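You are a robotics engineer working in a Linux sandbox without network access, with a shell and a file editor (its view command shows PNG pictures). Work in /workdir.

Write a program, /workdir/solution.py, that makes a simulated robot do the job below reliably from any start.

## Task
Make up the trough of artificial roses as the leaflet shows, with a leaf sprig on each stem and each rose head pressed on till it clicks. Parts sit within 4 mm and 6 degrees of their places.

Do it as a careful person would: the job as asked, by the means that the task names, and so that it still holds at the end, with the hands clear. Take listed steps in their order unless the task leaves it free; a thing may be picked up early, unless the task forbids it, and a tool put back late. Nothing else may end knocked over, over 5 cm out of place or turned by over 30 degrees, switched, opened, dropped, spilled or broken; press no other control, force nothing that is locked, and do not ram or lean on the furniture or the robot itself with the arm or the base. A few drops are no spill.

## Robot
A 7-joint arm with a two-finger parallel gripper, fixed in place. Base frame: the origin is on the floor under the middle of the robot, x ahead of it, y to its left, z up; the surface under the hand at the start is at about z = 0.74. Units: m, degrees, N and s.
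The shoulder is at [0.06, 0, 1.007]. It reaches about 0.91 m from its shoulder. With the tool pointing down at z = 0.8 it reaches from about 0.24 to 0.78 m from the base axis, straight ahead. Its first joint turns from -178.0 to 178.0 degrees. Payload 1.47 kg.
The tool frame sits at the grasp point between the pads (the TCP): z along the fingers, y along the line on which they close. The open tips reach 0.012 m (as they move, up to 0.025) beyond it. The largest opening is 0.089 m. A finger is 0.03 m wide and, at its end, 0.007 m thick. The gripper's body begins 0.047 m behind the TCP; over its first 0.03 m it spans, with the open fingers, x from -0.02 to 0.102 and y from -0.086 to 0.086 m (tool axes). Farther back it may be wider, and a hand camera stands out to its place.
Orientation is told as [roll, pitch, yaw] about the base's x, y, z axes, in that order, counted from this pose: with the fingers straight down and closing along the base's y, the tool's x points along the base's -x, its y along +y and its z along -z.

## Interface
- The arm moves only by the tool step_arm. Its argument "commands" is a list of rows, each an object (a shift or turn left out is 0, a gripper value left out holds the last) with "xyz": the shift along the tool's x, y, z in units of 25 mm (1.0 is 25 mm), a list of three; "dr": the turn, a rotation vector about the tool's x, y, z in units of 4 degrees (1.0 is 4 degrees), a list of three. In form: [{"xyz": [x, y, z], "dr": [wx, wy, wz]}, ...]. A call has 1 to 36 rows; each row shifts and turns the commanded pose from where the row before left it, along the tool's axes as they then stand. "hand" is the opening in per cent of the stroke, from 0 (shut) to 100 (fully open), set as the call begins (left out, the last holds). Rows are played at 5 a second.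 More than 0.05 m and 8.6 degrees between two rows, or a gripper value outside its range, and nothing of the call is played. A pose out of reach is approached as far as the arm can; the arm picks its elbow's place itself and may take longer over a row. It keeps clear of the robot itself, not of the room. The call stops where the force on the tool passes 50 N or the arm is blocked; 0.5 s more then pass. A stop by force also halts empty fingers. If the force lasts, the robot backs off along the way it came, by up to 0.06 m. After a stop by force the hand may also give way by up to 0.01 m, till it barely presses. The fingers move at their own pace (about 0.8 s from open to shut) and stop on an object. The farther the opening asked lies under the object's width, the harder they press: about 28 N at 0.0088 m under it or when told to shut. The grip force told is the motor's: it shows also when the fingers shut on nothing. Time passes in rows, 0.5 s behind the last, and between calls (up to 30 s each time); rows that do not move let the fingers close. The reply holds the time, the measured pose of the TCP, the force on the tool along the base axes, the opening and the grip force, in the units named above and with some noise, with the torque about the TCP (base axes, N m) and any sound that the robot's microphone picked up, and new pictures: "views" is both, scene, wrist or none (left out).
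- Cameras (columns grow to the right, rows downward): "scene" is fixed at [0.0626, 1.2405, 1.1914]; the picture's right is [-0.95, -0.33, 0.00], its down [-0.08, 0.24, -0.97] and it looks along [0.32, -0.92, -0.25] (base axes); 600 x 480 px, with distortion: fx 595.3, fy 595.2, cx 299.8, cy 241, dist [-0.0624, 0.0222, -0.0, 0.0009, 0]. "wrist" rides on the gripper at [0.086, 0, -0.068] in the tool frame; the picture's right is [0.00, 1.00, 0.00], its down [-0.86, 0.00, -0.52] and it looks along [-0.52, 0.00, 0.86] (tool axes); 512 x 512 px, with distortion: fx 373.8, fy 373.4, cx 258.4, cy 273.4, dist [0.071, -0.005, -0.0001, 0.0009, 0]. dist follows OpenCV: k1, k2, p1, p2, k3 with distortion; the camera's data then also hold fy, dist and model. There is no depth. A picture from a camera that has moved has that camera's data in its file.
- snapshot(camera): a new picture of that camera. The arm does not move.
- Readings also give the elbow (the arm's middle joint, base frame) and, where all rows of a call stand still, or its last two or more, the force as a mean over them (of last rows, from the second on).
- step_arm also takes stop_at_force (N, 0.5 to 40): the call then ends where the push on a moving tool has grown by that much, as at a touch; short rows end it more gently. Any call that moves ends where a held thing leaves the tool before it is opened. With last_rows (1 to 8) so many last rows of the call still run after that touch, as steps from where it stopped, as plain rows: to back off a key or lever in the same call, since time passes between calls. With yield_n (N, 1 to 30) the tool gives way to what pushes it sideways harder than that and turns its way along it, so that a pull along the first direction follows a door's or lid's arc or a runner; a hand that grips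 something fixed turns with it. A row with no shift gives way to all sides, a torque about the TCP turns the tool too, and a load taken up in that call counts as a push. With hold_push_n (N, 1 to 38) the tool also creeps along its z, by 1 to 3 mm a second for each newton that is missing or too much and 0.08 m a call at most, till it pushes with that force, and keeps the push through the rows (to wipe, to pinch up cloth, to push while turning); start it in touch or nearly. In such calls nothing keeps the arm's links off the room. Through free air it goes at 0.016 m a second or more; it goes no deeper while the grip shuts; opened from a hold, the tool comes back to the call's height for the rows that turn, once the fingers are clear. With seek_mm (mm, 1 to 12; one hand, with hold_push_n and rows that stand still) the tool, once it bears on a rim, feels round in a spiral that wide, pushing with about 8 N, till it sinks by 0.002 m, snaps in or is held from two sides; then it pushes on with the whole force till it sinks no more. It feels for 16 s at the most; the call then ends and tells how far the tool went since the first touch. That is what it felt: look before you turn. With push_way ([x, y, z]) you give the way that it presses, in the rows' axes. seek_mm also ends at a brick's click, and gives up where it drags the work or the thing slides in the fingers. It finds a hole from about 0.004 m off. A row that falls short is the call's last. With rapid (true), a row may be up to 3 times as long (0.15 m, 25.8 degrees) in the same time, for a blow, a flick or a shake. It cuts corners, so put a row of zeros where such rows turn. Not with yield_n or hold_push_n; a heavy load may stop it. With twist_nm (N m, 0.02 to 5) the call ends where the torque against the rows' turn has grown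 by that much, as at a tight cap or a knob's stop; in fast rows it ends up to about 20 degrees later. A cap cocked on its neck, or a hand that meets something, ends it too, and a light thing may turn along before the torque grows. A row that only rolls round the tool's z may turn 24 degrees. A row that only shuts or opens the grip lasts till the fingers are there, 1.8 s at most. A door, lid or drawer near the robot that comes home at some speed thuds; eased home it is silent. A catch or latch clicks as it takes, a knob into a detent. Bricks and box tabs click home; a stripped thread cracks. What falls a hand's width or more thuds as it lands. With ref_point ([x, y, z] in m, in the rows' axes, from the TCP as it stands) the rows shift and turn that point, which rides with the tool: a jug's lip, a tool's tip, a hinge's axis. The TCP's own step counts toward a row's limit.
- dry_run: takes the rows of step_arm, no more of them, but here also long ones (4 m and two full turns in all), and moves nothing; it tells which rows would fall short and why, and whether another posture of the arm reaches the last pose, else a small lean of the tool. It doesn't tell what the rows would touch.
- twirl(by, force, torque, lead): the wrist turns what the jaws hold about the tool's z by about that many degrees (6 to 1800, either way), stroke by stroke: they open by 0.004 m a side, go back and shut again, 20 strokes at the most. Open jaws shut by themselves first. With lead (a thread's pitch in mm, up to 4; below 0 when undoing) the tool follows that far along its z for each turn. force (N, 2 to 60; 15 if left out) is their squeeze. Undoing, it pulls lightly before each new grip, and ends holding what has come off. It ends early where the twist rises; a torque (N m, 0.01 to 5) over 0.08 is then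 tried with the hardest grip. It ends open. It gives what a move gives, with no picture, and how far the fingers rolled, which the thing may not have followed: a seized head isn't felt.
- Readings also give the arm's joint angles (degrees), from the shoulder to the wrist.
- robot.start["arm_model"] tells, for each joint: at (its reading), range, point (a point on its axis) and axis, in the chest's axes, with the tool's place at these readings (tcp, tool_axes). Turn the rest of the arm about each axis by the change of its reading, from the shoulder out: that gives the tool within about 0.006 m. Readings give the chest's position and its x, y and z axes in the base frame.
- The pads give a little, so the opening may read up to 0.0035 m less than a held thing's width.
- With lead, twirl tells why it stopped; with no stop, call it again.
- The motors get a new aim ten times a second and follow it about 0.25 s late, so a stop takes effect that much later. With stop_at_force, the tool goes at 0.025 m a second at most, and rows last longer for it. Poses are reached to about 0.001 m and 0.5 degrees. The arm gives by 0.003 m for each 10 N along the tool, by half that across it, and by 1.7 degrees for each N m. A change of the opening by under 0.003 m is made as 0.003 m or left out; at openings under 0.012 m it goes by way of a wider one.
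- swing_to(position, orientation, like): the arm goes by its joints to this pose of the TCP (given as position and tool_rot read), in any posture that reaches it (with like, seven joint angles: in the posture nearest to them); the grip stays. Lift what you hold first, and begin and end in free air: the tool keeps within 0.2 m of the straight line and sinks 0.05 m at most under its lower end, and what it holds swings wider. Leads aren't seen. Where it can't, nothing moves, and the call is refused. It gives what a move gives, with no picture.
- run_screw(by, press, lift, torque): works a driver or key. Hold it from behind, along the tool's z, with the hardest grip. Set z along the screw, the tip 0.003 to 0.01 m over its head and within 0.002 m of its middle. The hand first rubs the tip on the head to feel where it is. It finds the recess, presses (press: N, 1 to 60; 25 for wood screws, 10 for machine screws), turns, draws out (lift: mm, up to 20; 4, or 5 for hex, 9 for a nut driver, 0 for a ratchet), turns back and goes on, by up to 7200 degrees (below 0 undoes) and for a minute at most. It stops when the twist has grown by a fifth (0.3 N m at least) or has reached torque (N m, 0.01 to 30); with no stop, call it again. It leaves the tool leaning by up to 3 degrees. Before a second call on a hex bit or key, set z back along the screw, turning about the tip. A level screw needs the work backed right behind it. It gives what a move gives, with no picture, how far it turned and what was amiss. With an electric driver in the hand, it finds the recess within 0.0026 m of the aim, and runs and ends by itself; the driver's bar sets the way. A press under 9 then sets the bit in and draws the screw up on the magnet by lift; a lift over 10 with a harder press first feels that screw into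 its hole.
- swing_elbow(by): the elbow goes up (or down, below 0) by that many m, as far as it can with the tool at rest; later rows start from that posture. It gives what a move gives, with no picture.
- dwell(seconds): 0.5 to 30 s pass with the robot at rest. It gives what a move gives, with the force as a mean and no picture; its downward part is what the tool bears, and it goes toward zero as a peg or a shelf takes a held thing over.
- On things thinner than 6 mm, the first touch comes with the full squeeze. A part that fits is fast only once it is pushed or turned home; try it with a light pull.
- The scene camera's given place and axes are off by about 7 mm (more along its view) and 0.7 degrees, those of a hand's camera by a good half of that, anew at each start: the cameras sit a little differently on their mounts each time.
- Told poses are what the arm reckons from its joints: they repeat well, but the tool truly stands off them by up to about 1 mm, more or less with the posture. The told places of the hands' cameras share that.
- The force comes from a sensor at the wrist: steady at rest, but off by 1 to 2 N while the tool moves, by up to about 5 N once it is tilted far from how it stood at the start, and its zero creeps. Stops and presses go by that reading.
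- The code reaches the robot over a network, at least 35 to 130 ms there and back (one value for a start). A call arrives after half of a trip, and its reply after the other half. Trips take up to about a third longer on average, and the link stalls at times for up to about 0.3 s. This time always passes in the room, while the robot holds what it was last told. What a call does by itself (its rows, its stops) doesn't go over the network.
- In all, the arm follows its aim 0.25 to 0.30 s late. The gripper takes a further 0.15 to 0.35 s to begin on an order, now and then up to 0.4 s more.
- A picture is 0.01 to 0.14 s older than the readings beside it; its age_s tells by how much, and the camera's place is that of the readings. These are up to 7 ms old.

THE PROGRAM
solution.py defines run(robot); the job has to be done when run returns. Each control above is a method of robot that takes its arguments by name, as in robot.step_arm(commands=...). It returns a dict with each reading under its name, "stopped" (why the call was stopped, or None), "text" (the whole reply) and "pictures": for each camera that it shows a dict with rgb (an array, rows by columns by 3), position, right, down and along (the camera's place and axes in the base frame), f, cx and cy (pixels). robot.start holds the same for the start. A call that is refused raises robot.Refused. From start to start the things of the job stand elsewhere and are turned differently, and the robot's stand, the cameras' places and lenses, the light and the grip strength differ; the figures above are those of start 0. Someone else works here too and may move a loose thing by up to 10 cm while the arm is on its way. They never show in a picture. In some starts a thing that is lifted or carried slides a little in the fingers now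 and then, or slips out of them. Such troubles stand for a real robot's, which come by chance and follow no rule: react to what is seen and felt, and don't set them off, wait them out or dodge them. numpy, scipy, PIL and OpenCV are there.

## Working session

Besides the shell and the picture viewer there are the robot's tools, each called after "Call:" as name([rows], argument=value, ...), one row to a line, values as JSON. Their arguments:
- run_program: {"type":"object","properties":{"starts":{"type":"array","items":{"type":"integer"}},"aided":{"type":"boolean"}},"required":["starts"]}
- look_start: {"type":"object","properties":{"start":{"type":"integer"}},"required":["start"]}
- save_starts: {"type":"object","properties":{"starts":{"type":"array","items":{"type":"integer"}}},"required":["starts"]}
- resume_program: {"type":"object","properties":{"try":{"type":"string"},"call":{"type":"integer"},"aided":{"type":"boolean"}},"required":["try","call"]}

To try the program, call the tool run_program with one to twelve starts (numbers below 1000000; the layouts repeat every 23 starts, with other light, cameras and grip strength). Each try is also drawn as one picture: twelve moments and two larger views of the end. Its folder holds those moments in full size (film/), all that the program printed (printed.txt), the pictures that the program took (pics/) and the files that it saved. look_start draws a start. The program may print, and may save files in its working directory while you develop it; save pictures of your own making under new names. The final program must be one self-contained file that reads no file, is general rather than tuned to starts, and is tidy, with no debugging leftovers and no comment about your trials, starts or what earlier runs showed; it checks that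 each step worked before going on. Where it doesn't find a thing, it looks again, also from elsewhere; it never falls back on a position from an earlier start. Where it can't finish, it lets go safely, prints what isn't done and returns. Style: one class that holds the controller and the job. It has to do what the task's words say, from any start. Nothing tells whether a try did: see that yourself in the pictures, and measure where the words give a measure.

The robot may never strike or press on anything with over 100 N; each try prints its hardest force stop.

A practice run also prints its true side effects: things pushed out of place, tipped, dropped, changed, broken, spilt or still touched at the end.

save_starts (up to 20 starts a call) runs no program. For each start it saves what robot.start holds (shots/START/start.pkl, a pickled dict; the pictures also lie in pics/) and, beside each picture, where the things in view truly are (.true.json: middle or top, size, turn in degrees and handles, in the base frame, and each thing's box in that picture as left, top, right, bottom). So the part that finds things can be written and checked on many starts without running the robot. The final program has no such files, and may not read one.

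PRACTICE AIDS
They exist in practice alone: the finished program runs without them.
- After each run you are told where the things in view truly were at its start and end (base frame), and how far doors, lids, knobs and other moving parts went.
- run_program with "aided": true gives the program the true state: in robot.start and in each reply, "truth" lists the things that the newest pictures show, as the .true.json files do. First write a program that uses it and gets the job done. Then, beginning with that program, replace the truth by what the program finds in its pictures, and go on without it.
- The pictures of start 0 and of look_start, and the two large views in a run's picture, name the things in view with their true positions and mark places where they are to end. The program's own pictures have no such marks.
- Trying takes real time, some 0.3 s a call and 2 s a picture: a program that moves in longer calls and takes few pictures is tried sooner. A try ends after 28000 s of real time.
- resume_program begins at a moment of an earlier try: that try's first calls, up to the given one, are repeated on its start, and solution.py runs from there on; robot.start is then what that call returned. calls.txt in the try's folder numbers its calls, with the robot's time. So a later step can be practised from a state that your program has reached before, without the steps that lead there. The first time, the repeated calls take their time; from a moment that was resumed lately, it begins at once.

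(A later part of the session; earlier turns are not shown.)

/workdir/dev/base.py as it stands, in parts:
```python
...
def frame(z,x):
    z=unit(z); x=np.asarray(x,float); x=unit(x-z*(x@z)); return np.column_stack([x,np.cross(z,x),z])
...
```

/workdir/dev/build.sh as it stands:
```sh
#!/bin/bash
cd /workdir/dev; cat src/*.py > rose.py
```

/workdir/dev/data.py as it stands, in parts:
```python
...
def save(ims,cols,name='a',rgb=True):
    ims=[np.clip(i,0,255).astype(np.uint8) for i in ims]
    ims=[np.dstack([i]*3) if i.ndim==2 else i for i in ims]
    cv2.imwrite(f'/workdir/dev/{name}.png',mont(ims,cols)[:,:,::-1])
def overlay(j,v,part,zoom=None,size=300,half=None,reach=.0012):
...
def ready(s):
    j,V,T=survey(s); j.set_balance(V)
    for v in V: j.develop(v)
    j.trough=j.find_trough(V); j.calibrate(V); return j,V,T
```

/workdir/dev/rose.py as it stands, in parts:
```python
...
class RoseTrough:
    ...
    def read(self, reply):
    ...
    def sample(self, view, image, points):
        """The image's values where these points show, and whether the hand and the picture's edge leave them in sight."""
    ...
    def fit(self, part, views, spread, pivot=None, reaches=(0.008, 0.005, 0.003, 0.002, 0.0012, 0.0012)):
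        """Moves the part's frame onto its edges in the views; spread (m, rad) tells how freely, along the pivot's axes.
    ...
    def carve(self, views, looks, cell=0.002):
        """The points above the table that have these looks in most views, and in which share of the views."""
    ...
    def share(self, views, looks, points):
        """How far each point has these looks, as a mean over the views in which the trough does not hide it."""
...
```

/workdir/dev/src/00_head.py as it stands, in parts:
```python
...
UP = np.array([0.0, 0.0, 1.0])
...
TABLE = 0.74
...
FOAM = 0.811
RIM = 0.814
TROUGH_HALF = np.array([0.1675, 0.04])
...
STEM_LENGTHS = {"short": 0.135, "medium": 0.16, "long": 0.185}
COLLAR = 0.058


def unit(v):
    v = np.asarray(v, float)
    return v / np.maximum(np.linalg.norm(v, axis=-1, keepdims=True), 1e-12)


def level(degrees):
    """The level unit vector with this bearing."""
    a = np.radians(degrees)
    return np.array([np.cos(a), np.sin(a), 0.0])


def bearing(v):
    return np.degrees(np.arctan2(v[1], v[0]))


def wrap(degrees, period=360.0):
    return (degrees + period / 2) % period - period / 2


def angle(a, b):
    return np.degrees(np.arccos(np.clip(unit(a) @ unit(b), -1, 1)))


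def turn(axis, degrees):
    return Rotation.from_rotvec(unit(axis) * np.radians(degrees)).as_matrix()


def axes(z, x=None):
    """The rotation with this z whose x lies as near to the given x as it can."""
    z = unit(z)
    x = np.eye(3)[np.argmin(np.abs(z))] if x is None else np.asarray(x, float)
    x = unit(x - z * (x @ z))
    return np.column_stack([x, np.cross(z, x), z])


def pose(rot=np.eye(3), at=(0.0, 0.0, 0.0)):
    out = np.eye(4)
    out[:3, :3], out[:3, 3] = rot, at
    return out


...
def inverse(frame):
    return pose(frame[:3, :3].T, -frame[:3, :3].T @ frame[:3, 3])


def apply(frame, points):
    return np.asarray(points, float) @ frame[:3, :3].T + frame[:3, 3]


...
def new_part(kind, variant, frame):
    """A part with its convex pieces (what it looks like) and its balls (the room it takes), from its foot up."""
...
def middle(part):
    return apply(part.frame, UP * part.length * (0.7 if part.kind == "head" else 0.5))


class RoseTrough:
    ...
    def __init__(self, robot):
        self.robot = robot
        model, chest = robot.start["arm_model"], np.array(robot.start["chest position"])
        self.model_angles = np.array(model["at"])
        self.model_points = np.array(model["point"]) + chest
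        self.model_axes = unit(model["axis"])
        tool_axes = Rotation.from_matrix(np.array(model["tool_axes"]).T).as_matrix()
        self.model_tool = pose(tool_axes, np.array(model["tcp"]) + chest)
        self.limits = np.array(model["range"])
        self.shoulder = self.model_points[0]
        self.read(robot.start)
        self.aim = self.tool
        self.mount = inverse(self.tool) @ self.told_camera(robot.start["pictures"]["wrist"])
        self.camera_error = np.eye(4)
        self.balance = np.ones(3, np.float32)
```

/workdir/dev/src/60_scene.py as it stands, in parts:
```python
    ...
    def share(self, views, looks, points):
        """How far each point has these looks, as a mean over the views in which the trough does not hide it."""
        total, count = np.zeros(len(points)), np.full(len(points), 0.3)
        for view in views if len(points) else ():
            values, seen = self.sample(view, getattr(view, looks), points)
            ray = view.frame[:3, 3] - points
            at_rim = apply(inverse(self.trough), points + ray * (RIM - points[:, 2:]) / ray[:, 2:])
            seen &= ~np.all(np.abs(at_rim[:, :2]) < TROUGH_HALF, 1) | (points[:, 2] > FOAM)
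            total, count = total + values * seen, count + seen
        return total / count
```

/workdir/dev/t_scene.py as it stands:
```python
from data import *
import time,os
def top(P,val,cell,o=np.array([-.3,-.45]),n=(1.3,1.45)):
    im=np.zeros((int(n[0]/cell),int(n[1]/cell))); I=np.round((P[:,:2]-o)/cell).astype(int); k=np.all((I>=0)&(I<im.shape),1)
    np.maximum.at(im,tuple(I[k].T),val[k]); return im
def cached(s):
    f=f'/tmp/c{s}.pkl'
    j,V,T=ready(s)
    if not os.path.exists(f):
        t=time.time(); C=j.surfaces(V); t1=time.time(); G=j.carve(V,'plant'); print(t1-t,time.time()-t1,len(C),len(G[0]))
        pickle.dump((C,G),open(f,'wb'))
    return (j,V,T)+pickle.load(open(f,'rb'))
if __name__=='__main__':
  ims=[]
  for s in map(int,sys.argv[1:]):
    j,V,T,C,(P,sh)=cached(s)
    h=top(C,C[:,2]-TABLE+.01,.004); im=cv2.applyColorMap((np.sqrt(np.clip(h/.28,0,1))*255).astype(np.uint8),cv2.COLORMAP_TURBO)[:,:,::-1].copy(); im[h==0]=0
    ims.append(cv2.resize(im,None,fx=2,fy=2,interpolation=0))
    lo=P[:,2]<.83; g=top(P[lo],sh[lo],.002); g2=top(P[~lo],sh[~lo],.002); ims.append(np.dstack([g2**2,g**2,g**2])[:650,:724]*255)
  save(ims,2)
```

View /workdir/dev/a.png

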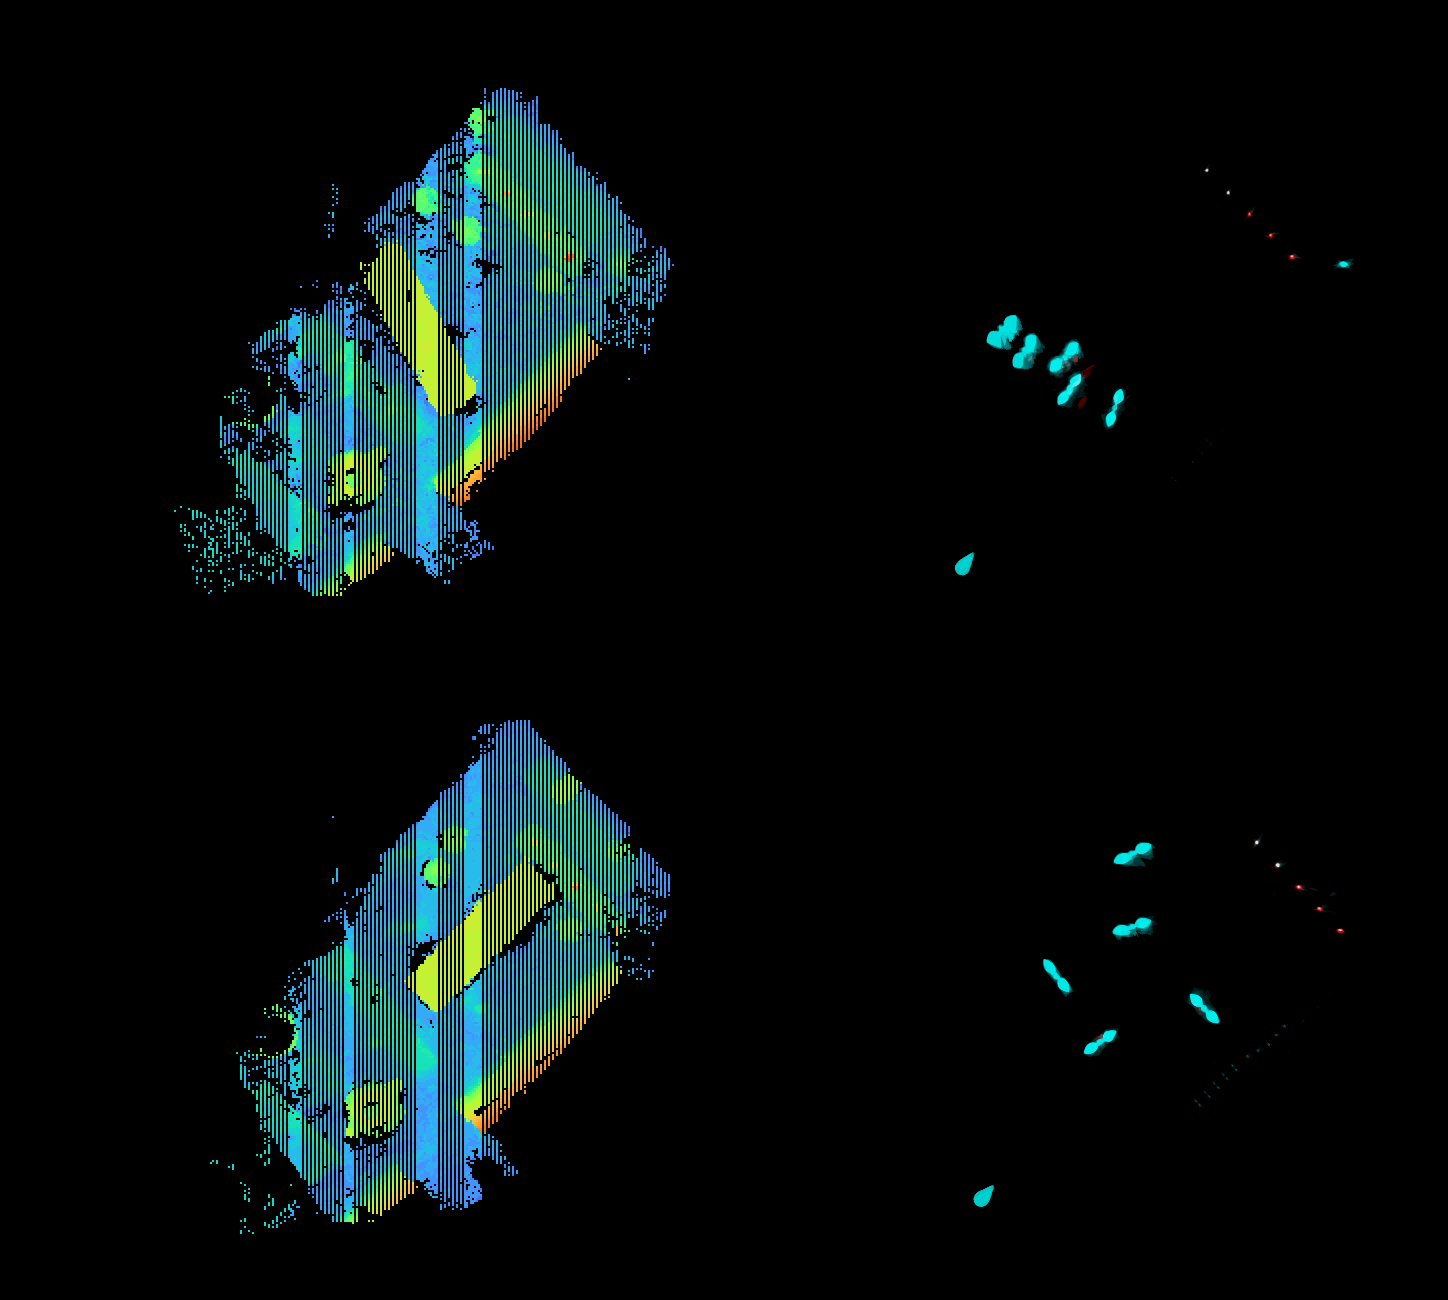

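```bash
cd /workdir/dev; cat > src/65_find.py <<'E'

    # ---------------------------------------------------------------- finding the loose parts

    def bars(self, views, points, lengths, inside, outside):
        """Frames, best first and with x along them, between pairs of the points where this green pattern shows."""
        if not len(points):
            return []
        starts = points[self.random.integers(len(points), size=3000)]
        others = points[self.random.permutation(len(points))[:1500]]
        apart = spatial.distance.cdist(starts, others)
        odds = ((apart > lengths[0]) & (apart < lengths[1])) * self.random.random(apart.shape)
        starts, ends = starts[odds.max(1) > 0], others[odds.argmax(1)][odds.max(1) > 0]
        x = unit(ends - starts)
        y = unit(np.cross(UP + [1e-3, 0, 0], x))
        centres = (starts + ends) / 2
        pattern = np.vstack([inside, outside])
        spots = centres[:, None] + pattern[:, :1] * x[:, None] + pattern[:, 1:] * y[:, None]
        green = self.share(views, "plant", spots.reshape(-1, 3)).reshape(spots.shape[:2])
        score = green[:, :len(inside)].mean(1) - green[:, len(inside):].mean(1)
        return [pose(np.column_stack([x[k], y[k], np.cross(x[k], y[k])]), centres[k]) for k in np.argsort(-score) if score[k] > 0.45]

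    def best_of(self, guesses, views, spread=(0.01, 0.01, 0.01, 0.2, 0.2, 0.2)):
        """The guess that the views bear out best once it is fitted to them."""
        for guess in guesses:
            guess.borne = self.fit(guess, views, spread)
        return max(guesses, key=lambda guess: guess.evidence)

    def stem_along(self, views, bar):
        way = bar[:3, 0] * np.sign(bar[2, 0] + 1e-9)
        run = np.arange(-100, 101) * 0.002
        line = bar[:3, 3] + run[:, None] * way
        labels = ndimage.label(ndimage.uniform_filter1d(self.share(views, "plant", line), 5) > 0.4)[0]
        if not labels[100]:
            return None
        low, high = line[labels == labels[100]][[0, -1]]
        standing = way[2] > 0.95
        if standing:
            planted = np.all(np.abs(apply(inverse(self.trough), low)[:2]) < TROUGH_HALF)
            low = high - way * (high[2] - (SOCKET_FLOOR if planted else STAND_FLOOR)) / way[2]
        variant = min(STEM_LENGTHS, key=lambda name: abs(STEM_LENGTHS[name] - np.linalg.norm(high - low)))
        guesses = [new_part("stem", variant, pose(axes(z), (low + high - z * STEM_LENGTHS[variant]) / 2))
                   for z in ([way] if standing else [way, -way])]
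        if standing:
            guesses[0].floor = FOAM if planted else STAND_TOP
        return self.best_of(guesses, views)

    def sprig_along(self, views, bar):
        guesses = [new_part("sprig", "leaf", bar @ pose(turn([1, 0, 0], roll)) @ pose(at=-0.009 * UP)) for roll in (0, 180, 70, -70)]
        return self.best_of(guesses, views)

    def head_about(self, views, centre):
        spots = centre + 0.012 * np.array([level(a) for a in range(0, 360, 30)])
        variant = "pink" if self.share(views, "petal", spots).mean() > 0.35 else "white"
        ways = [UP, -UP] + [turn(level(a), LYING) @ UP for a in range(0, 360, 45)]
        head = self.best_of([new_part("head", variant, pose(axes(z), centre - 0.031 * z)) for z in ways], views)
        tints = []
        for view in views:
            colour, seen = self.sample(view, view.colour, spots)
            tints += [np.log(c + 3) for c in colour[seen] if variant == "white" or c[0] > 1.2 * c[1]]
        red, green, blue = np.median(tints, 0) if tints else np.zeros(3)
        head.tint = (red - green, blue - green, red)
        return head

    def bumps(self, cloud, cell=0.004):
        """The middles of the round humps that are about as big as a head."""
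        index = np.round((cloud[:, :2] - cloud[:, :2].min(0)) / cell).astype(int)
        heights = np.full(index.max(0) + 1, TABLE)
        np.maximum.at(heights, tuple(index.T), cloud[:, 2])
        r = np.hypot(*np.mgrid[-9:10, -9:10]) * cell
        top = ndimage.percentile_filter(heights, 40, footprint=r < 0.017)
        rise = top - ndimage.percentile_filter(heights, 55, footprint=(r > 0.029) & (r < 0.037))
        rise = cv2.GaussianBlur(np.clip(rise, 0, 0.03), (0, 0), 2)
        peaks = np.argwhere((rise > 0.01) & (rise == ndimage.maximum_filter(rise, 9)))
        return np.c_[cloud[:, :2].min(0) + peaks * cell, top[tuple(peaks.T)] - 0.009]

    def find_parts(self, views, cloud):
        """All loose parts that show in these views."""
        parts = []
        green, shares = self.carve(views, "plant")
        green = green[shares > 0.7]

        def gather(seeds, examine):
            tried = []
            for seed in seeds:
                at = seed[:3, 3] if seed.ndim == 2 else seed
                taken = [apply(part.frame, part.balls[:, :3]) for part in parts + self.placed if (part.kind == "head") == (seed.ndim == 1)]
                if np.min(np.linalg.norm(np.vstack(taken + tried + [-UP]) - at, axis=1)) > 0.018:
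                    tried.append(at)
                    part = examine([view for view in views if self.sample(view, view.grey, at)[1]], seed)
                    if part and part.borne > 0.4:
                        parts.append(part)

        rod = np.c_[np.linspace(-0.04, 0.04, 11), np.zeros(11)]
        gather(self.bars(views, green, (0.07, 0.13), rod, np.vstack([rod + [0, 0.007], rod - [0, 0.007]]) [::1]), self.stem_along)
        mirrored = lambda *spots: np.vstack([np.array(spots) * sides for sides in ([1, 1], [1, -1], [-1, 1], [-1, -1])])
        gather(self.bars(views, green, (0.045, 0.075), mirrored((0.003, 0.003), (0.016, 0.006), (0.026, 0.006), (0.035, 0.001)),
                         mirrored((0.004, 0.014), (0.022, 0.018), (0.042, 0.01), (0.05, 0))), self.sprig_along)
        gather(self.bumps(cloud), self.head_about)
        return parts
E
python3 - <<'E'
s=open('/workdir/dev/src/00_head.py').read()
s=s.replace("COLLAR = 0.058\n","COLLAR = 0.058\nSOCKET_FLOOR = 0.774\nSTAND_FLOOR, STAND_TOP = 0.746, 0.768\nLYING = 64\n")
s=s.replace("        self.balance = np.ones(3, np.float32)\n","        self.balance = np.ones(3, np.float32)\n        self.random = np.random.default_rng(0)\n        self.placed = []\n")
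open('/workdir/dev/src/00_head.py','w').write(s)
E
./build.sh; cat > t_find.py <<'E'
from t_scene import *
def cmp(parts,T,verbose=False):
    out=[]; T=[t for t in T if any(k in t['name'] for k in('stem','sprig','head'))]; used=set()
    for p in parts:
        c=apply(p.frame,UP*p.length/2); C=[t for t in T if p.kind in t['name']]; t=min(C,key=lambda t:np.linalg.norm(c-t['centre'])); e=(c-t['centre'])*1000
        tilt=angle(p.frame[:3,2],UP); dy=wrap(bearing(p.frame[:3,0])-t['yaw'],180) if p.kind=='sprig' else 0
        d=np.linalg.norm(e); extra=' t'+str(np.round(getattr(p,'tint',[]),2)) if p.kind=='head' else ''
        if d>20: out.append(f'FALSE {p.name} {c.round(2)} b{p.borne:.2f} tilt{tilt:.0f}'+extra); continue
        used.add(id(t)); p.true=t; p.err=e
        if verbose or d>4.5 or abs(tilt-t['tilt'])>8 or abs(dy)>3 or p.borne<.6 or (p.variant not in t['name'] and 'purple' not in t['name']): out.append(f"{p.name}/{t['name'][:6]} e{e.round()} tilt{tilt:.0f}/{t['tilt']} y{dy:.0f} b{p.borne:.2f}")
    return out+[f"MISS {t['name']} {t['centre']}" for t in T if id(t) not in used]
if __name__=='__main__':
  tints={}
  for s in map(int,sys.argv[1:]):
    j,V,T,C,_=cached(s); t=time.time()
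    parts=j.find_parts(V,C); print(s,len(parts),round(time.time()-t,1),'; '.join(cmp(parts,T)))
    for p in parts:
        if p.kind=='head' and hasattr(p,'true'): tints.setdefault(p.true['name'],[]).append(p.tint)
  for k,v in tints.items(): print(k,np.round(np.min(v,0),2),np.round(np.max(v,0),2))
E
python3 t_find.py 0 1 2 3 4 5 6 | grep -v '^[0-9]\.' 
```

```text
0 34 20.4 FALSE leaf sprig [0.66 0.03 0.75] b1.00 tilt0; FALSE leaf sprig [ 0.47 -0.03  0.75] b0.54 tilt82; leaf sprig/leaf s e[-11. -11.   6.] tilt78/0 y-5 b0.57; leaf sprig/leaf s e[-17.  -6.   0.] tilt82/0 y3 b0.65; FALSE leaf sprig [0.66 0.03 0.75] b0.99 tilt0; FALSE white head [ 0.35 -0.22  0.74] b0.53 tilt65 t[ 0.12 -0.14  4.76]; FALSE white head [0.42 0.29 0.76] b0.53 tilt83 t[ 0.12 -0.1   4.7 ]; FALSE white head [ 0.47 -0.46  0.75] b0.65 tilt60 t[ 0.2  -0.05  4.38]; FALSE white head [0.52 0.21 0.8 ] b0.47 tilt9 t[-0.01 -0.01  4.35]; FALSE white head [ 0.53 -0.1   0.8 ] b0.43 tilt81 t[-0.01  0.01  4.42]; FALSE white head [ 0.6  -0.11  0.79] b0.52 tilt4 t[-0.01 -0.    4.33]; FALSE white head [ 0.62 -0.33  0.78] b0.46 tilt81 t[-0.18 -0.02  4.59]; FALSE white head [ 0.65 -0.27  0.78] b0.54 tilt7 t[-0.12 -0.02  4.31]; FALSE white head [ 0.66 -0.38  0.78] b0.44 tilt7 t[-0.12 -0.03  4.53]; FALSE white head [0.68 0.3  0.75] b0.59 tilt5 t[ 0.11 -0.22  4.41]; FALSE white head [ 0.68 -0.31  0.77] b0.41 tilt14 t[-0.06 -0.03  4.42]; FALSE white head [ 0.77 -0.45  0.76] b0.49 tilt52 t[0.06 0.   4.58]; FALSE white head [ 0.78 -0.4   0.76] b0.52 tilt3 t[-0.01  0.03  5.  ]; FALSE white head [0.8  0.29 0.81] b0.45 tilt11 t[-0.02  0.05  5.03]; FALSE white head [0.83 0.02 0.88] b0.47 tilt65 t[-0.01  0.04  4.92]; MISS short stem [0.479, 0.288, 0.814]; MISS medium stem [0.54, 0.291, 0.826]; MISS medium stem [0.599, 0.294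, 0.826]; MISS short stem [0.418, 0.285, 0.813]
1 37 19.2 leaf sprig/leaf s e[-1.  0. -0.] tilt158/23 y-0 b0.86; FALSE leaf sprig [0.83 0.03 0.76] b0.41 tilt137; FALSE leaf sprig [0.38 0.1  0.77] b0.51 tilt132; FALSE leaf sprig [0.35 0.12 0.75] b0.57 tilt81; FALSE white head [0.04 0.51 0.76] b0.57 tilt83 t[ 0.14 -0.15  4.87]; pink head/purple e[-6. -7.  5.] tilt45/0 y0 b0.95; FALSE white head [0.2  0.32 0.8 ] b0.54 tilt78 t[-0.02  0.04  4.51]; white head/white  e[  0. -12.   7.] tilt67/0 y0 b0.72; FALSE white head [0.4  0.72 0.82] b0.45 tilt12 t[-0.01  0.03  5.18]; FALSE white head [0.48 0.49 0.8 ] b0.59 tilt12 t[ 0.01 -0.01  4.6 ]; FALSE white head [0.49 0.64 0.85] b0.41 tilt73 t[-0.01  0.02  5.03]; FALSE white head [0.51 0.44 0.8 ] b0.58 tilt3 t[ 0.02 -0.03  4.6 ]; FALSE white head [0.54 0.6  0.84] b0.43 tilt62 t[-0.01  0.04  5.14]; FALSE white head [0.58 0.57 0.85] b0.42 tilt75 t[-0.02  0.04  5.14]; FALSE white head [0.61 0.3  0.78] b0.63 tilt1 t[-0.1  -0.    4.58]; FALSE white head [0.63 0.04 0.74] b0.67 tilt57 t[ 0.18 -0.06  4.64]; FALSE white head [0.63 0.23 0.78] b0.54 tilt3 t[-0.18 -0.01  4.81]; FALSE white head [0.66 0.45 0.79] b0.43 tilt74 t[-0.01  0.03  5.08]; FALSE white head [0.68 0.29 0.77] b0.52 tilt3 t[-0.05 -0.02  4.72]; FALSE white head [0.68 0.22 0.78] b0.50 tilt70 t[-0.14 -0.01  4.75]; FALSE white head [0.67 0.46 0.85] b0.50 tilt68 t[-0.02  0.02  5.1 ]; FALSE white head [0.82 0.3  0.8 ] b0.49 tilt66 t[-0.02  0.03  5.19]; FALSE white head [0.85 0.27 0.79] b0.61 tilt59 t[-0.04  0.03  4.93]; FALSE white head [0.89 0.2  0.77] b0.50 tilt73 t[-0.09  0.08  4.29]; MISS short stem [0.085, 0.558, 0.814]; MISS medium stem [0.128, 0.6, 0.826]; MISS medium stem [0.171, 0.643, 0.826]; MISS short stem [0.041, 0.515, 0.813]
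2 36 21.4 FALSE leaf sprig [0.42 0.2  0.75] b0.53 tilt63; FALSE white head [0.23 0.36 0.74] b0.55 tilt63 t[ 0.13 -0.18  4.53]; FALSE white head [0.29 0.41 0.75] b0.48 tilt76 t[ 0.13 -0.25  4.72]; FALSE white head [0.33 0.45 0.75] b0.54 tilt3 t[ 0.18 -0.28  4.8 ]; FALSE white head [0.44 0.46 0.81] b0.49 tilt61 t[ 0.01 -0.03  4.45]; FALSE white head [0.44 0.56 0.75] b0.57 tilt8 t[ 0.16 -0.21  4.55]; FALSE white head [0.48 0.5  0.79] b0.49 tilt1 t[ 0.01 -0.03  4.41]; FALSE white head [0.6  0.57 0.82] b0.45 tilt12 t[-0.02  0.06  5.03]; FALSE white head [0.61 0.21 0.8 ] b0.62 tilt12 t[-0.01  0.02  4.71]; FALSE white head [0.66 0.23 0.79] b0.50 tilt11 t[ 0.01 -0.02  4.55]; FALSE white head [ 0.67 -0.07  0.76] b0.48 tilt69 t[-0.11  0.    4.73]; FALSE white head [0.71 0.47 0.83] b0.45 tilt73 t[-0.03  0.05  5.11]; FALSE white head [ 0.73 -0.1   0.77] b0.50 tilt76 t[-0.2  -0.02  4.52]; FALSE white head [ 0.75 -0.06  0.76] b0.42 tilt7 t[-0.02 -0.01  4.7 ]; FALSE white head [0.76 0.38 0.81] b0.46 tilt62 t[-0.02  0.05  5.04]; FALSE white head [ 0.78 -0.17  0.74] b0.89 tilt55 t[-0.02  0.05  5.4 ]; FALSE white head [ 0.84 -0.1   0.74] b0.69 tilt17 t[ 0.19 -0.07  4.54]; FALSE white head [0.84 0.14 0.78] b0.52 tilt5 t[-0.19 -0.01  4.73]; FALSE white head [0.86 0.29 0.77] b0.44 tilt8 t[-0.02  0.05  5.08]; FALSE white head [0.89 0.13 0.77] b0.59 tilt9 t[-0.16  0.03  4.55]; FALSE white head [0.9  0.08 0.78] b0.48 tilt64 t[-0.17 -0.02  4.74]; MISS short stem [0.298, 0.416, 0.814]; MISS medium stem [0.34, 0.459, 0.826]; MISS long stem [0.426, 0.544, 0.839]; MISS medium stem [0.383, 0.501, 0.826]; MISS short stem [0.253, 0.373, 0.813]
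3 33 17.7 leaf sprig/leaf s e[-7.  1.  7.] tilt153/0 y-11 b0.47; FALSE white head [0.34 0.32 0.75] b0.54 tilt5 t[ 0.15 -0.18  4.86]; FALSE white head [0.35 0.23 0.81] b0.55 tilt80 t[-0.02 -0.    4.61]; FALSE white head [0.37 0.29 0.8 ] b0.54 tilt64 t[-0.01 -0.09  4.23]; FALSE white head [0.5  0.49 0.75] b0.57 tilt6 t[ 0.18 -0.26  4.7 ]; FALSE white head [0.63 0.07 0.8 ] b0.53 tilt8 t[-0.02 -0.    4.64]; FALSE white head [0.63 0.57 0.8 ] b0.44 tilt61 t[-0.02  0.06  5.14]; FALSE white head [0.66 0.13 0.8 ] b0.51 tilt5 t[-0.   -0.01  4.68]; FALSE white head [0.67 0.53 0.81] b0.53 tilt61 t[-0.01  0.05  5.07]; FALSE white head [0.74 0.46 0.8 ] b0.56 tilt3 t[-0.04  0.04  5.02]; FALSE white head [ 0.75 -0.18  0.75] b0.49 tilt9 t[-0.05 -0.    4.73]; FALSE white head [ 0.75 -0.13  0.76] b0.49 tilt65 t[-0.14  0.01  4.75]; FALSE white head [0.77 0.42 0.81] b0.48 tilt73 t[-0.02  0.02  4.82]; FALSE white head [0.79 0.38 0.79] b0.48 tilt85 t[-0.03  0.03  4.98]; FALSE white head [ 0.82 -0.16  0.76] b0.41 tilt76 t[-0.15 -0.01  4.65]; FALSE white head [0.9  0.07 0.79] b0.44 tilt8 t[-0.18 -0.01  4.77]; FALSE white head [ 0.9  -0.17  0.74] b0.62 tilt45 t[ 0.23 -0.1   4.54]; MISS short stem [0.372, 0.35, 0.814]; MISS medium stem [0.414, 0.393, 0.826]; MISS medium stem [0.455, 0.437, 0.826]; MISS short stem [0.329, 0.306, 0.813]
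4 28 17.8 FALSE leaf sprig [ 0.61 -0.52  0.75] b0.48 tilt77; FALSE leaf sprig [0.44 0.08 0.76] b0.59 tilt64; FALSE white head [0.47 0.39 0.76] b0.55 tilt84 t[ 0.14 -0.19  4.79]; FALSE white head [ 0.54 -0.03  0.8 ] b0.43 tilt10 t[ 0.   -0.01  4.45]; FALSE white head [ 0.6  -0.02  0.8 ] b0.41 tilt7 t[-0.02 -0.04  4.45]; FALSE white head [ 0.62 -0.24  0.78] b0.49 tilt82 t[-0.18 -0.03  4.67]; FALSE white head [ 0.64 -0.19  0.79] b0.41 tilt2 t[-0.14 -0.04  4.57]; FALSE white head [ 0.68 -0.22  0.78] b0.47 tilt8 t[-0.14 -0.05  4.57]; FALSE white head [0.73 0.34 0.75] b0.53 tilt12 t[ 0.17 -0.19  4.66]; FALSE white head [ 0.78 -0.31  0.78] b0.44 tilt8 t[-0.01  0.04  5.17]; FALSE white head [ 0.81 -0.15  0.87] b0.47 tilt71 t[-0.02  0.03  5.  ]; FALSE white head [0.81 0.23 0.83] b0.41 tilt8 t[-0.03  0.08  5.01]; FALSE white head [0.82 0.01 0.88] b0.48 tilt82 t[0.   0.   4.76]; MISS short stem [0.535, 0.379, 0.814]; MISS medium stem [0.595, 0.369, 0.826]; MISS medium stem [0.654, 0.359, 0.826]; MISS short stem [0.475, 0.39, 0.813]
5 36 19.2 FALSE leaf sprig [0.37 0.11 0.75] b0.60 tilt84; FALSE leaf sprig [0.39 0.08 0.76] b0.54 tilt60; FALSE leaf sprig [0.38 0.11 0.77] b0.45 tilt93; FALSE leaf sprig [0.28 0.29 0.75] b0.57 tilt83; FALSE white head [0.09 0.47 0.75] b0.57 tilt5 t[ 0.11 -0.12  4.78]; FALSE white head [0.19 0.5  0.8 ] b0.56 tilt4 t[-0.02 -0.05  4.3 ]; FALSE white head [0.24 0.55 0.8 ] b0.47 tilt71 t[ 0.   -0.06  4.35]; FALSE white head [0.28 0.67 0.75] b0.57 tilt5 t[ 0.17 -0.22  4.73]; white head/white  e[  8. -11.   7.] tilt66/0 y0 b0.72; FALSE white head [0.42 0.27 0.81] b0.51 tilt73 t[-0.04 -0.16  4.45]; FALSE white head [0.45 0.67 0.83] b0.44 tilt82 t[-0.02  0.05  5.04]; FALSE white head [0.47 0.32 0.79] b0.48 tilt12 t[-0.03 -0.03  4.65]; FALSE white head [0.65 0.26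 0.78] b0.57 tilt10 t[-0.11 -0.01  4.58]; FALSE white head [0.67 0.19 0.78] b0.45 tilt6 t[-0.17 -0.01  4.86]; FALSE white head [0.7  0.25 0.79] b0.42 tilt3 t[-0.07 -0.02  4.78]; FALSE white head [0.71 0.4  0.78] b0.44 tilt71 t[-0.02  0.04  5.1 ]; FALSE white head [0.73 0.19 0.79] b0.42 tilt8 t[-0.12 -0.02  4.83]; FALSE white head [0.73 0.43 0.85] b0.47 tilt56 t[-0.02  0.05  5.12]; FALSE white head [0.84 0.26 0.79] b0.53 tilt58 t[-0.02  0.05  5.21]; FALSE white head [0.87 0.23 0.78] b0.54 tilt7 t[-0.03  0.01  4.83]; FALSE white head [0.92 0.16 0.74] b0.54 tilt4 t[-0.01  0.03  5.1 ]; MISS short stem [0.145, 0.527, 0.814]; MISS medium stem [0.186, 0.571, 0.826]; MISS medium stem [0.227, 0.615, 0.826]; MISS short stem [0.102, 0.482, 0.813]
6 34 20.2 FALSE leaf sprig [0.38 0.09 0.8 ] b0.51 tilt45; FALSE white head [0.11 0.51 0.76] b0.58 tilt17 t[ 0.12 -0.11  4.66]; FALSE white head [0.22 0.54 0.79] b0.59 tilt5 t[ 0.02 -0.03  4.27]; FALSE white head [0.24 0.29 0.8 ] b0.56 tilt70 t[-0.03 -0.08  4.22]; FALSE white head [0.27 0.23 0.79] b0.67 tilt5 t[-0.04 -0.15  4.05]; FALSE white head [0.29 0.54 0.8 ] b0.58 tilt6 t[ 0.02 -0.01  4.5 ]; FALSE white head [0.3  0.71 0.75] b0.55 tilt10 t[ 0.09 -0.14  4.54]; FALSE white head [0.32 0.23 0.79] b0.56 tilt12 t[-0.02 -0.    4.51]; FALSE white head [0.42 0.74 0.8 ] b0.54 tilt61 t[-0.01  0.05  5.14]; FALSE white head [0.57 0.55 0.77] b0.40 tilt63 t[-0.02  0.05  5.09]; FALSE white head [0.61 0.55 0.85] b0.43 tilt68 t[-0.02  0.04  5.07]; FALSE white head [0.65 0.27 0.78] b0.60 tilt11 t[-0.13 -0.02  4.44]; FALSE white head [0.67 0.5  0.84] b0.45 tilt76 t[-0.02  0.05  5.13]; FALSE white head [0.67 0.19 0.78] b0.48 tilt7 t[-0.18 -0.01  4.71]; FALSE white head [0.7  0.24 0.79] b0.51 tilt71 t[-0.15 -0.01  4.61]; FALSE white head [0.73 0.2  0.79] b0.46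 tilt85 t[-0.13 -0.03  4.6 ]; FALSE white head [0.84 0.26 0.78] b0.51 tilt4 t[-0.01  0.05  5.08]; FALSE white head [0.84 0.06 0.76] b0.56 tilt63 t[ 0.22 -0.13  4.41]; FALSE white head [0.85 0.23 0.79] b0.63 tilt4 t[0.03 0.01 4.7 ]; MISS short stem [0.162, 0.57, 0.814]; MISS medium stem [0.205, 0.613, 0.826]; MISS medium stem [0.248, 0.655, 0.826]; MISS short stem [0.117, 0.528, 0.813]
white rose head [-0.01 -0.14  3.29] [ 0.06 -0.    4.16]
pink rose head [0.42 0.2  3.05] [0.95 0.53 5.21]
purple rose head [0.77 0.62 2.9 ] [0.98 0.78 3.45]
```

```bash
cd /workdir/dev; cat >> src/60_scene.py <<'E'

    def over_trough(self, points, slack=0.0):
        return np.all(np.abs(apply(inverse(self.trough), points)[..., :2]) < TROUGH_HALF + slack, -1)

    def leaflets(self, cloud):
        """The leaning cards, of which the cloud holds only the lower part, in full; and the rest of the cloud."""
        cards = [np.zeros((0, 3))]
        for _ in range(3):
            high = cloud[(cloud[:, 2] > TABLE + 0.03) & ~self.over_trough(cloud, 0.01)]
            best = (0, None, None)
            for facing in np.arange(0, 360, 1.5):
                frame = axes(turn(level(facing), LEAFLET_LEAN) @ UP, level(facing))
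                counts = np.convolve(np.bincount(np.int64((high @ frame[:, 2] + 3) / 0.003), minlength=3), np.ones(3), "same")
                best = max(best, (counts.max(), frame, (counts.argmax() + 0.5) * 0.003 - 3), key=lambda entry: entry[0])
            if not best[0]:
                break
            card = pose(best[1], best[1][:, 2] * best[2])
            local = apply(inverse(card), high)
            on_card = np.abs(local[:, 2]) < 0.006
            along = np.sort(local[on_card & (high[:, 2] > TABLE + 0.06), 0])
            along = max(np.split(along, np.flatnonzero(np.diff(along) > 0.03) + 1), key=len)
            if len(along) < 250:
                break
            slack = 0.005 + max(0, LEAFLET_WIDTH - np.ptp(along))
            foot = (TABLE - card[2, 3]) / card[2, 1]
            xs, ys = np.arange(along[0] - slack, along[-1] + slack, 0.006), foot + np.arange(0, LEAFLET_HEIGHT, 0.006)
            cards.append(apply(card, [(x, y, 0) for x in xs for y in ys]))
            local = apply(inverse(card), cloud)
            cloud = cloud[(local[:, 2] > 0.012) | (local[:, 0] < xs[0]) | (local[:, 0] > xs[-1])]
        return np.vstack(cards), cloud
E
python3 - <<'E'
s=open('/workdir/dev/src/00_head.py').read()
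s=s.replace("LYING = 64\n","LYING = 64\nLEAFLET_WIDTH, LEAFLET_HEIGHT, LEAFLET_LEAN = 0.42, 0.305, 60\n")
open('/workdir/dev/src/00_head.py','w').write(s)
s=open('/workdir/dev/src/60_scene.py').read()
s=s.replace("""            at_rim = apply(inverse(self.trough), points + ray * (RIM - points[:, 2:]) / ray[:, 2:])
            seen &= ~np.all(np.abs(at_rim[:, :2]) < TROUGH_HALF, 1) | (points[:, 2] > FOAM)
""","""            seen &= ~self.over_trough(points + ray * (RIM - points[:, 2:]) / ray[:, 2:]) | (points[:, 2] > FOAM)
""")
open('/workdir/dev/src/60_scene.py','w').write(s)
s=open('/workdir/dev/src/65_find.py').read()
a=s.index("        starts = points[self.random"); b=s.index("        x = unit(ends")
s=s[:a]+"""        apart = np.triu(spatial.distance.cdist(points, points))
        starts, ends = points[self.random.permutation(np.argwhere((apart > lengths[0]) & (apart < lengths[1])))[:12000].T]
"""+s[b:]
s=s.replace("np.all(np.abs(apply(inverse(self.trough), low)[:2]) < TROUGH_HALF)","self.over_trough(low)")
a=s.index("    def best_of"); b=s.index("    def stem_along")
s=s[:a]+'''    def best_of(self, guesses, views):
        """The guess that the views bear out best once it is fitted to them; the first one is the likeliest."""
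        for guess in guesses:
            guess.borne = self.fit(guess, views, (0.01, 0.01, 0.01, 0.2, 0.2, 0.2))
        guesses[0].evidence += 0.2 * abs(guesses[0].evidence)
        return max(guesses, key=lambda guess: guess.evidence)

'''+s[b:]
a=s.index("    def head_about"); b=s.index("    def bumps")
s=s[:a]+'''    def head_about(self, views, centre):
        spots = centre + 0.012 * np.array([level(a) for a in range(0, 360, 30)])
        variant = "pink" if self.share(views, "petal", spots).mean() > 0.35 else "white"
        ways = np.array([-UP] + [turn(level(a), LYING) @ UP for a in range(0, 360, 15)])
        calyx = sum(self.share(views, "plant", centre - depth * ways) for depth in (0.018, 0.024)) / 2
        ways = [UP] + [ways[k] for k in {0, calyx.argmax()} if calyx[k] > 0.25]
        head = self.best_of([new_part("head", variant, pose(axes(z), centre - 0.031 * z)) for z in ways], views)
        tints = []
        for view in views:
            colour, seen = self.sample(view, view.colour, spots - centre + middle(head))
            tints += [np.log(c + 3) for c in colour[seen] if variant == "white" or c[0] > 1.2 * c[1]]
        red, green, blue = np.median(tints, 0) if tints else np.zeros(3)
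        head.tint = (red - green, blue - green, blue - red, red)
        if variant == "white" and not (-0.04 < red - green < 0.1 and -0.2 < blue - green < 0.03):
            return None
        return head

'''+s[b:]
s=s.replace("heights, 55,","heights, 75,").replace("(rise > 0.01)","(rise > 0.005)")
a=s.index("    def find_parts")
s=s[:a]+'''    def find_parts(self, views, cloud):
        """All loose parts that show in these views."""
        parts = []

        def taken(point, others):
            """Whether one of the others lies there, or right above or below."""
            balls = np.vstack([apply(other.frame, other.balls[:, :3]) for other in others] + [-9 * UP])
            return np.linalg.norm((balls - point) * [1, 1, 0.3], axis=1).min() < 0.011

        def gather(kind, seeds, examine, least):
            tried = []
            for seed in seeds:
                at = seed if kind == "head" else seed[:3, 3]
                others = self.placed + [part for part in parts if part.kind == kind]
                if not taken(at, others) and all(np.linalg.norm(at - before) > 0.015 for before in tried):
                    tried.append(at)
                    part = examine([view for view in views if self.sample(view, view.grey, at)[1]], seed)
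                    if part and part.borne > least and not taken(middle(part), others):
                        parts.append(part)

        green, shares = self.carve(views, "plant")
        green = green[np.argsort(-shares)[:np.sum(shares > 0.6)]]
        green = green[np.unique(np.round(green / [0.006, 0.006, 0.012]), axis=0, return_index=True)[1]]
        rod = np.c_[np.linspace(-0.04, 0.04, 9), np.zeros(9)]
        rails = np.vstack([rod[::2] + [0, 0.008], rod[::2] - [0, 0.008]])
        gather("stem", self.bars(views, green, (0.07, 0.1), rod, rails), self.stem_along, 0.4)
        mirrored = lambda *spots: np.vstack([np.array(spots) * sides for sides in ([1, 1], [1, -1], [-1, 1], [-1, -1])])
        leaves = mirrored((0.003, 0.003), (0.016, 0.006), (0.026, 0.006), (0.035, 0.001))
        around = mirrored((0.004, 0.014), (0.022, 0.018), (0.045, 0.008))
        gather("sprig", self.bars(views, green, (0.045, 0.075), leaves, around), self.sprig_along, 0.6)
        gather("head", self.bumps(cloud[~self.over_trough(cloud, 0.006) | (cloud[:, 2] > RIM + 0.01)]), self.head_about, 0.5)
        return parts
'''
open('/workdir/dev/src/65_find.py','w').write(s)
s=open('/workdir/dev/t_find.py').read()
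s=s.replace("parts=j.find_parts(V,C); print(s,len(parts),round(time.time()-t,1),'; '.join(cmp(parts,T)))","L,C=j.leaflets(C); parts=j.find_parts(V,C); print(s,len(parts),len(L),round(time.time()-t,1),'; '.join(cmp(parts,T))[:420])").replace("append(p.tint)","append((*p.tint,p.borne))")
open('/workdir/dev/t_find.py','w').write(s)
E
./build.sh; python3 t_find.py 0 1 2 3 4 5 6 | grep -v '^[0-9]\.' 
```

```text
0 13 3774 7.6 FALSE leaf sprig [0.66 0.03 0.75] b1.00 tilt0; FALSE white head [ 0.78 -0.45  0.76] b0.55 tilt11 t[ 0.04  0.01 -0.03  4.64]; MISS short stem [0.479, 0.288, 0.814]; MISS medium stem [0.54, 0.291, 0.826]; MISS short stem [0.418, 0.285, 0.813]
1 11 9741 7.4 white head/white  e[ 1. -2. -3.] tilt10/0 y0 b0.75; MISS short stem [0.085, 0.558, 0.814]; MISS medium stem [0.128, 0.6, 0.826]; MISS medium stem [0.171, 0.643, 0.826]; MISS short stem [0.041, 0.515, 0.813]
2 12 3672 5.7 MISS short stem [0.298, 0.416, 0.814]; MISS medium stem [0.34, 0.459, 0.826]; MISS short stem [0.253, 0.373, 0.813]
3 13 4437 6.0 MISS short stem [0.372, 0.35, 0.814]; MISS short stem [0.329, 0.306, 0.813]
4 13 3774 6.7 MISS short stem [0.535, 0.379, 0.814]; MISS short stem [0.475, 0.39, 0.813]
5 12 3774 7.7 MISS short stem [0.145, 0.527, 0.814]; MISS medium stem [0.186, 0.571, 0.826]; MISS short stem [0.102, 0.482, 0.813]
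6 12 3774 5.4 MISS short stem [0.162, 0.57, 0.814]; MISS medium stem [0.205, 0.613, 0.826]; MISS short stem [0.117, 0.528, 0.813]
white rose head [-0.01 -0.08 -0.1   3.29  0.74] [ 0.04  0.01 -0.    4.07  0.97]
pink rose head [ 0.41  0.29 -0.48  3.16  0.88] [ 0.93  0.52 -0.11  5.18  1.  ]
purple rose head [ 0.84  0.55 -0.29  2.86  0.98] [ 0.91  0.73 -0.11  3.4   1.  ]
```

```bash
cd /workdir/dev; cat > t_x.py <<'E'
from t_scene import *
j,V,T,C,(P,sh)=cached(1); ims=[]
for t in T:
    if 'stem' in t['name']:
        c=np.array(t['centre']); zs=np.arange(.77,.94,.012)
        near=np.linalg.norm(P[:,:2]-c[:2],axis=1)<.008
        print(t['name'],[int(100*sh[near&(abs(P[:,2]-z)<.006)].max(initial=0)) for z in zs])
        p=new_part('stem',t['name'].split()[0],pose(at=[*c[:2],.746])); p.floor=.768; b=j.fit(p,V,[.01]*3+[.1]*3); print(round(b,2),(apply(p.frame,UP*p.length/2)-c).round(4))
W=[v for v in V if j.sample(v,v.grey,c)[1]]
ims=[overlay(j,v,p,size=260) for v in W[:6]]
for v in W[:6]:
    w=Bag(**vars(v)); w.colour=np.dstack([v.plant*200]*3); ims.append(overlay(j,w,p,size=260))
save(ims,6)
E
python3 t_x.py
```

```text
short stem [0, 0, 16, 45, 94, 95, 88, 84, 92, 92, 16, 0, 0, 0, 0]
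0.73 [-0.0012 -0.0005  0.0008]
medium stem [0, 0, 12, 29, 48, 84, 96, 96, 96, 94, 95, 95, 37, 0, 0]
0.75 [-0.0015  0.      0.0012]
long stem [0, 26, 29, 45, 74, 89, 91, 91, 96, 96, 96, 96, 95, 93, 59]
0.81 [-0.0021 -0.0004  0.0008]
medium stem [0, 0, 0, 40, 55, 83, 96, 96, 95, 94, 96, 94, 62, 0, 0]
0.79 [-0.0019 -0.0008  0.0016]
short stem [0, 0, 0, 46, 94, 94, 77, 79, 88, 88, 0, 0, 0, 0, 0]
0.59 [-0.0014 -0.0004  0.0014]
```

View /workdir/dev/a.png

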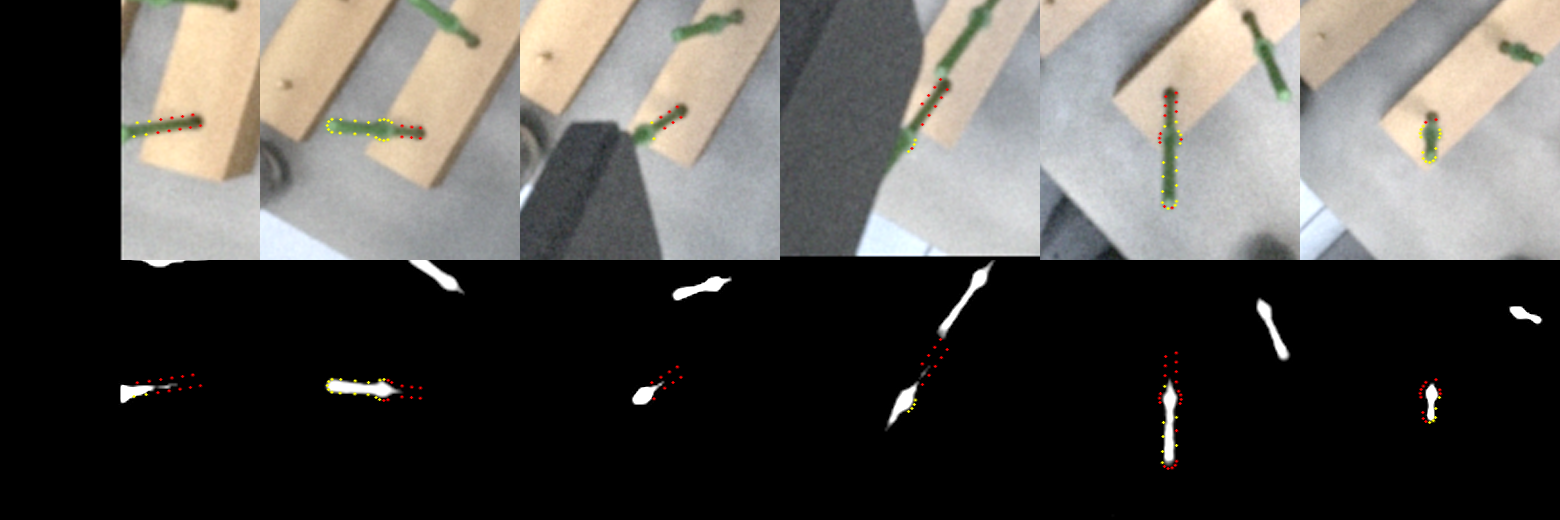

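```bash
cd /workdir/dev; cat > t_x.py <<'E'
from t_scene import *
R={}
for s in range(0,23,2):
    j,V,T=ready(s)
    pts={'foam':apply(j.trough,[[x,y,0] for x in np.arange(-.14,.15,.02) for y in(-.022,.022)])}
    lo=[];hi=[]
    for t in T:
        if 'stem' in t['name']:
            c=np.array(t['centre']); p=new_part('stem',t['name'].split()[0],pose(at=[*c[:2],.746])); p.floor=.768; j.fit(p,V,[.01]*3+[.1]*3)
            lo+=list(apply(p.frame,[UP*z for z in(.035,.045,.055)])); hi+=list(apply(p.frame,[UP*z for z in(.09,.11,.125)]))
    pts['low']=np.array(lo); pts['high']=np.array(hi)
    for k,P in pts.items():
        X=[]
        for v in V:
            c,seen=j.sample(v,np.log(cv2.GaussianBlur(v.colour,(0,0),.7)+6),P); X+=list(c[seen])
        X=np.array(X); a,b=X[:,1]-X[:,0],X[:,1]-X[:,2]; R.setdefault(k,[]).append(np.percentile([a,b,a+b*.5],[10,50,97],axis=1).T.ravel())
for k,v in R.items(): print(k,'\n',np.round(np.min(v,0),2),'\n',np.round(np.max(v,0),2))
E
python3 t_x.py
```

```text
foam 
 [0.02 0.04 0.06 0.13 0.16 0.2  0.09 0.12 0.15] 
 [0.03 0.05 0.09 0.14 0.17 0.22 0.11 0.13 0.18]
low 
 [0.   0.09 0.25 0.35 0.48 0.65 0.22 0.34 0.51] 
 [0.11 0.21 0.43 0.4  0.58 0.86 0.34 0.49 0.75]
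high 
 [0.29 0.35 0.43 0.43 0.55 0.62 0.52 0.62 0.74] 
 [0.35 0.4  0.47 0.53 0.61 0.7  0.62 0.69 0.79]
```

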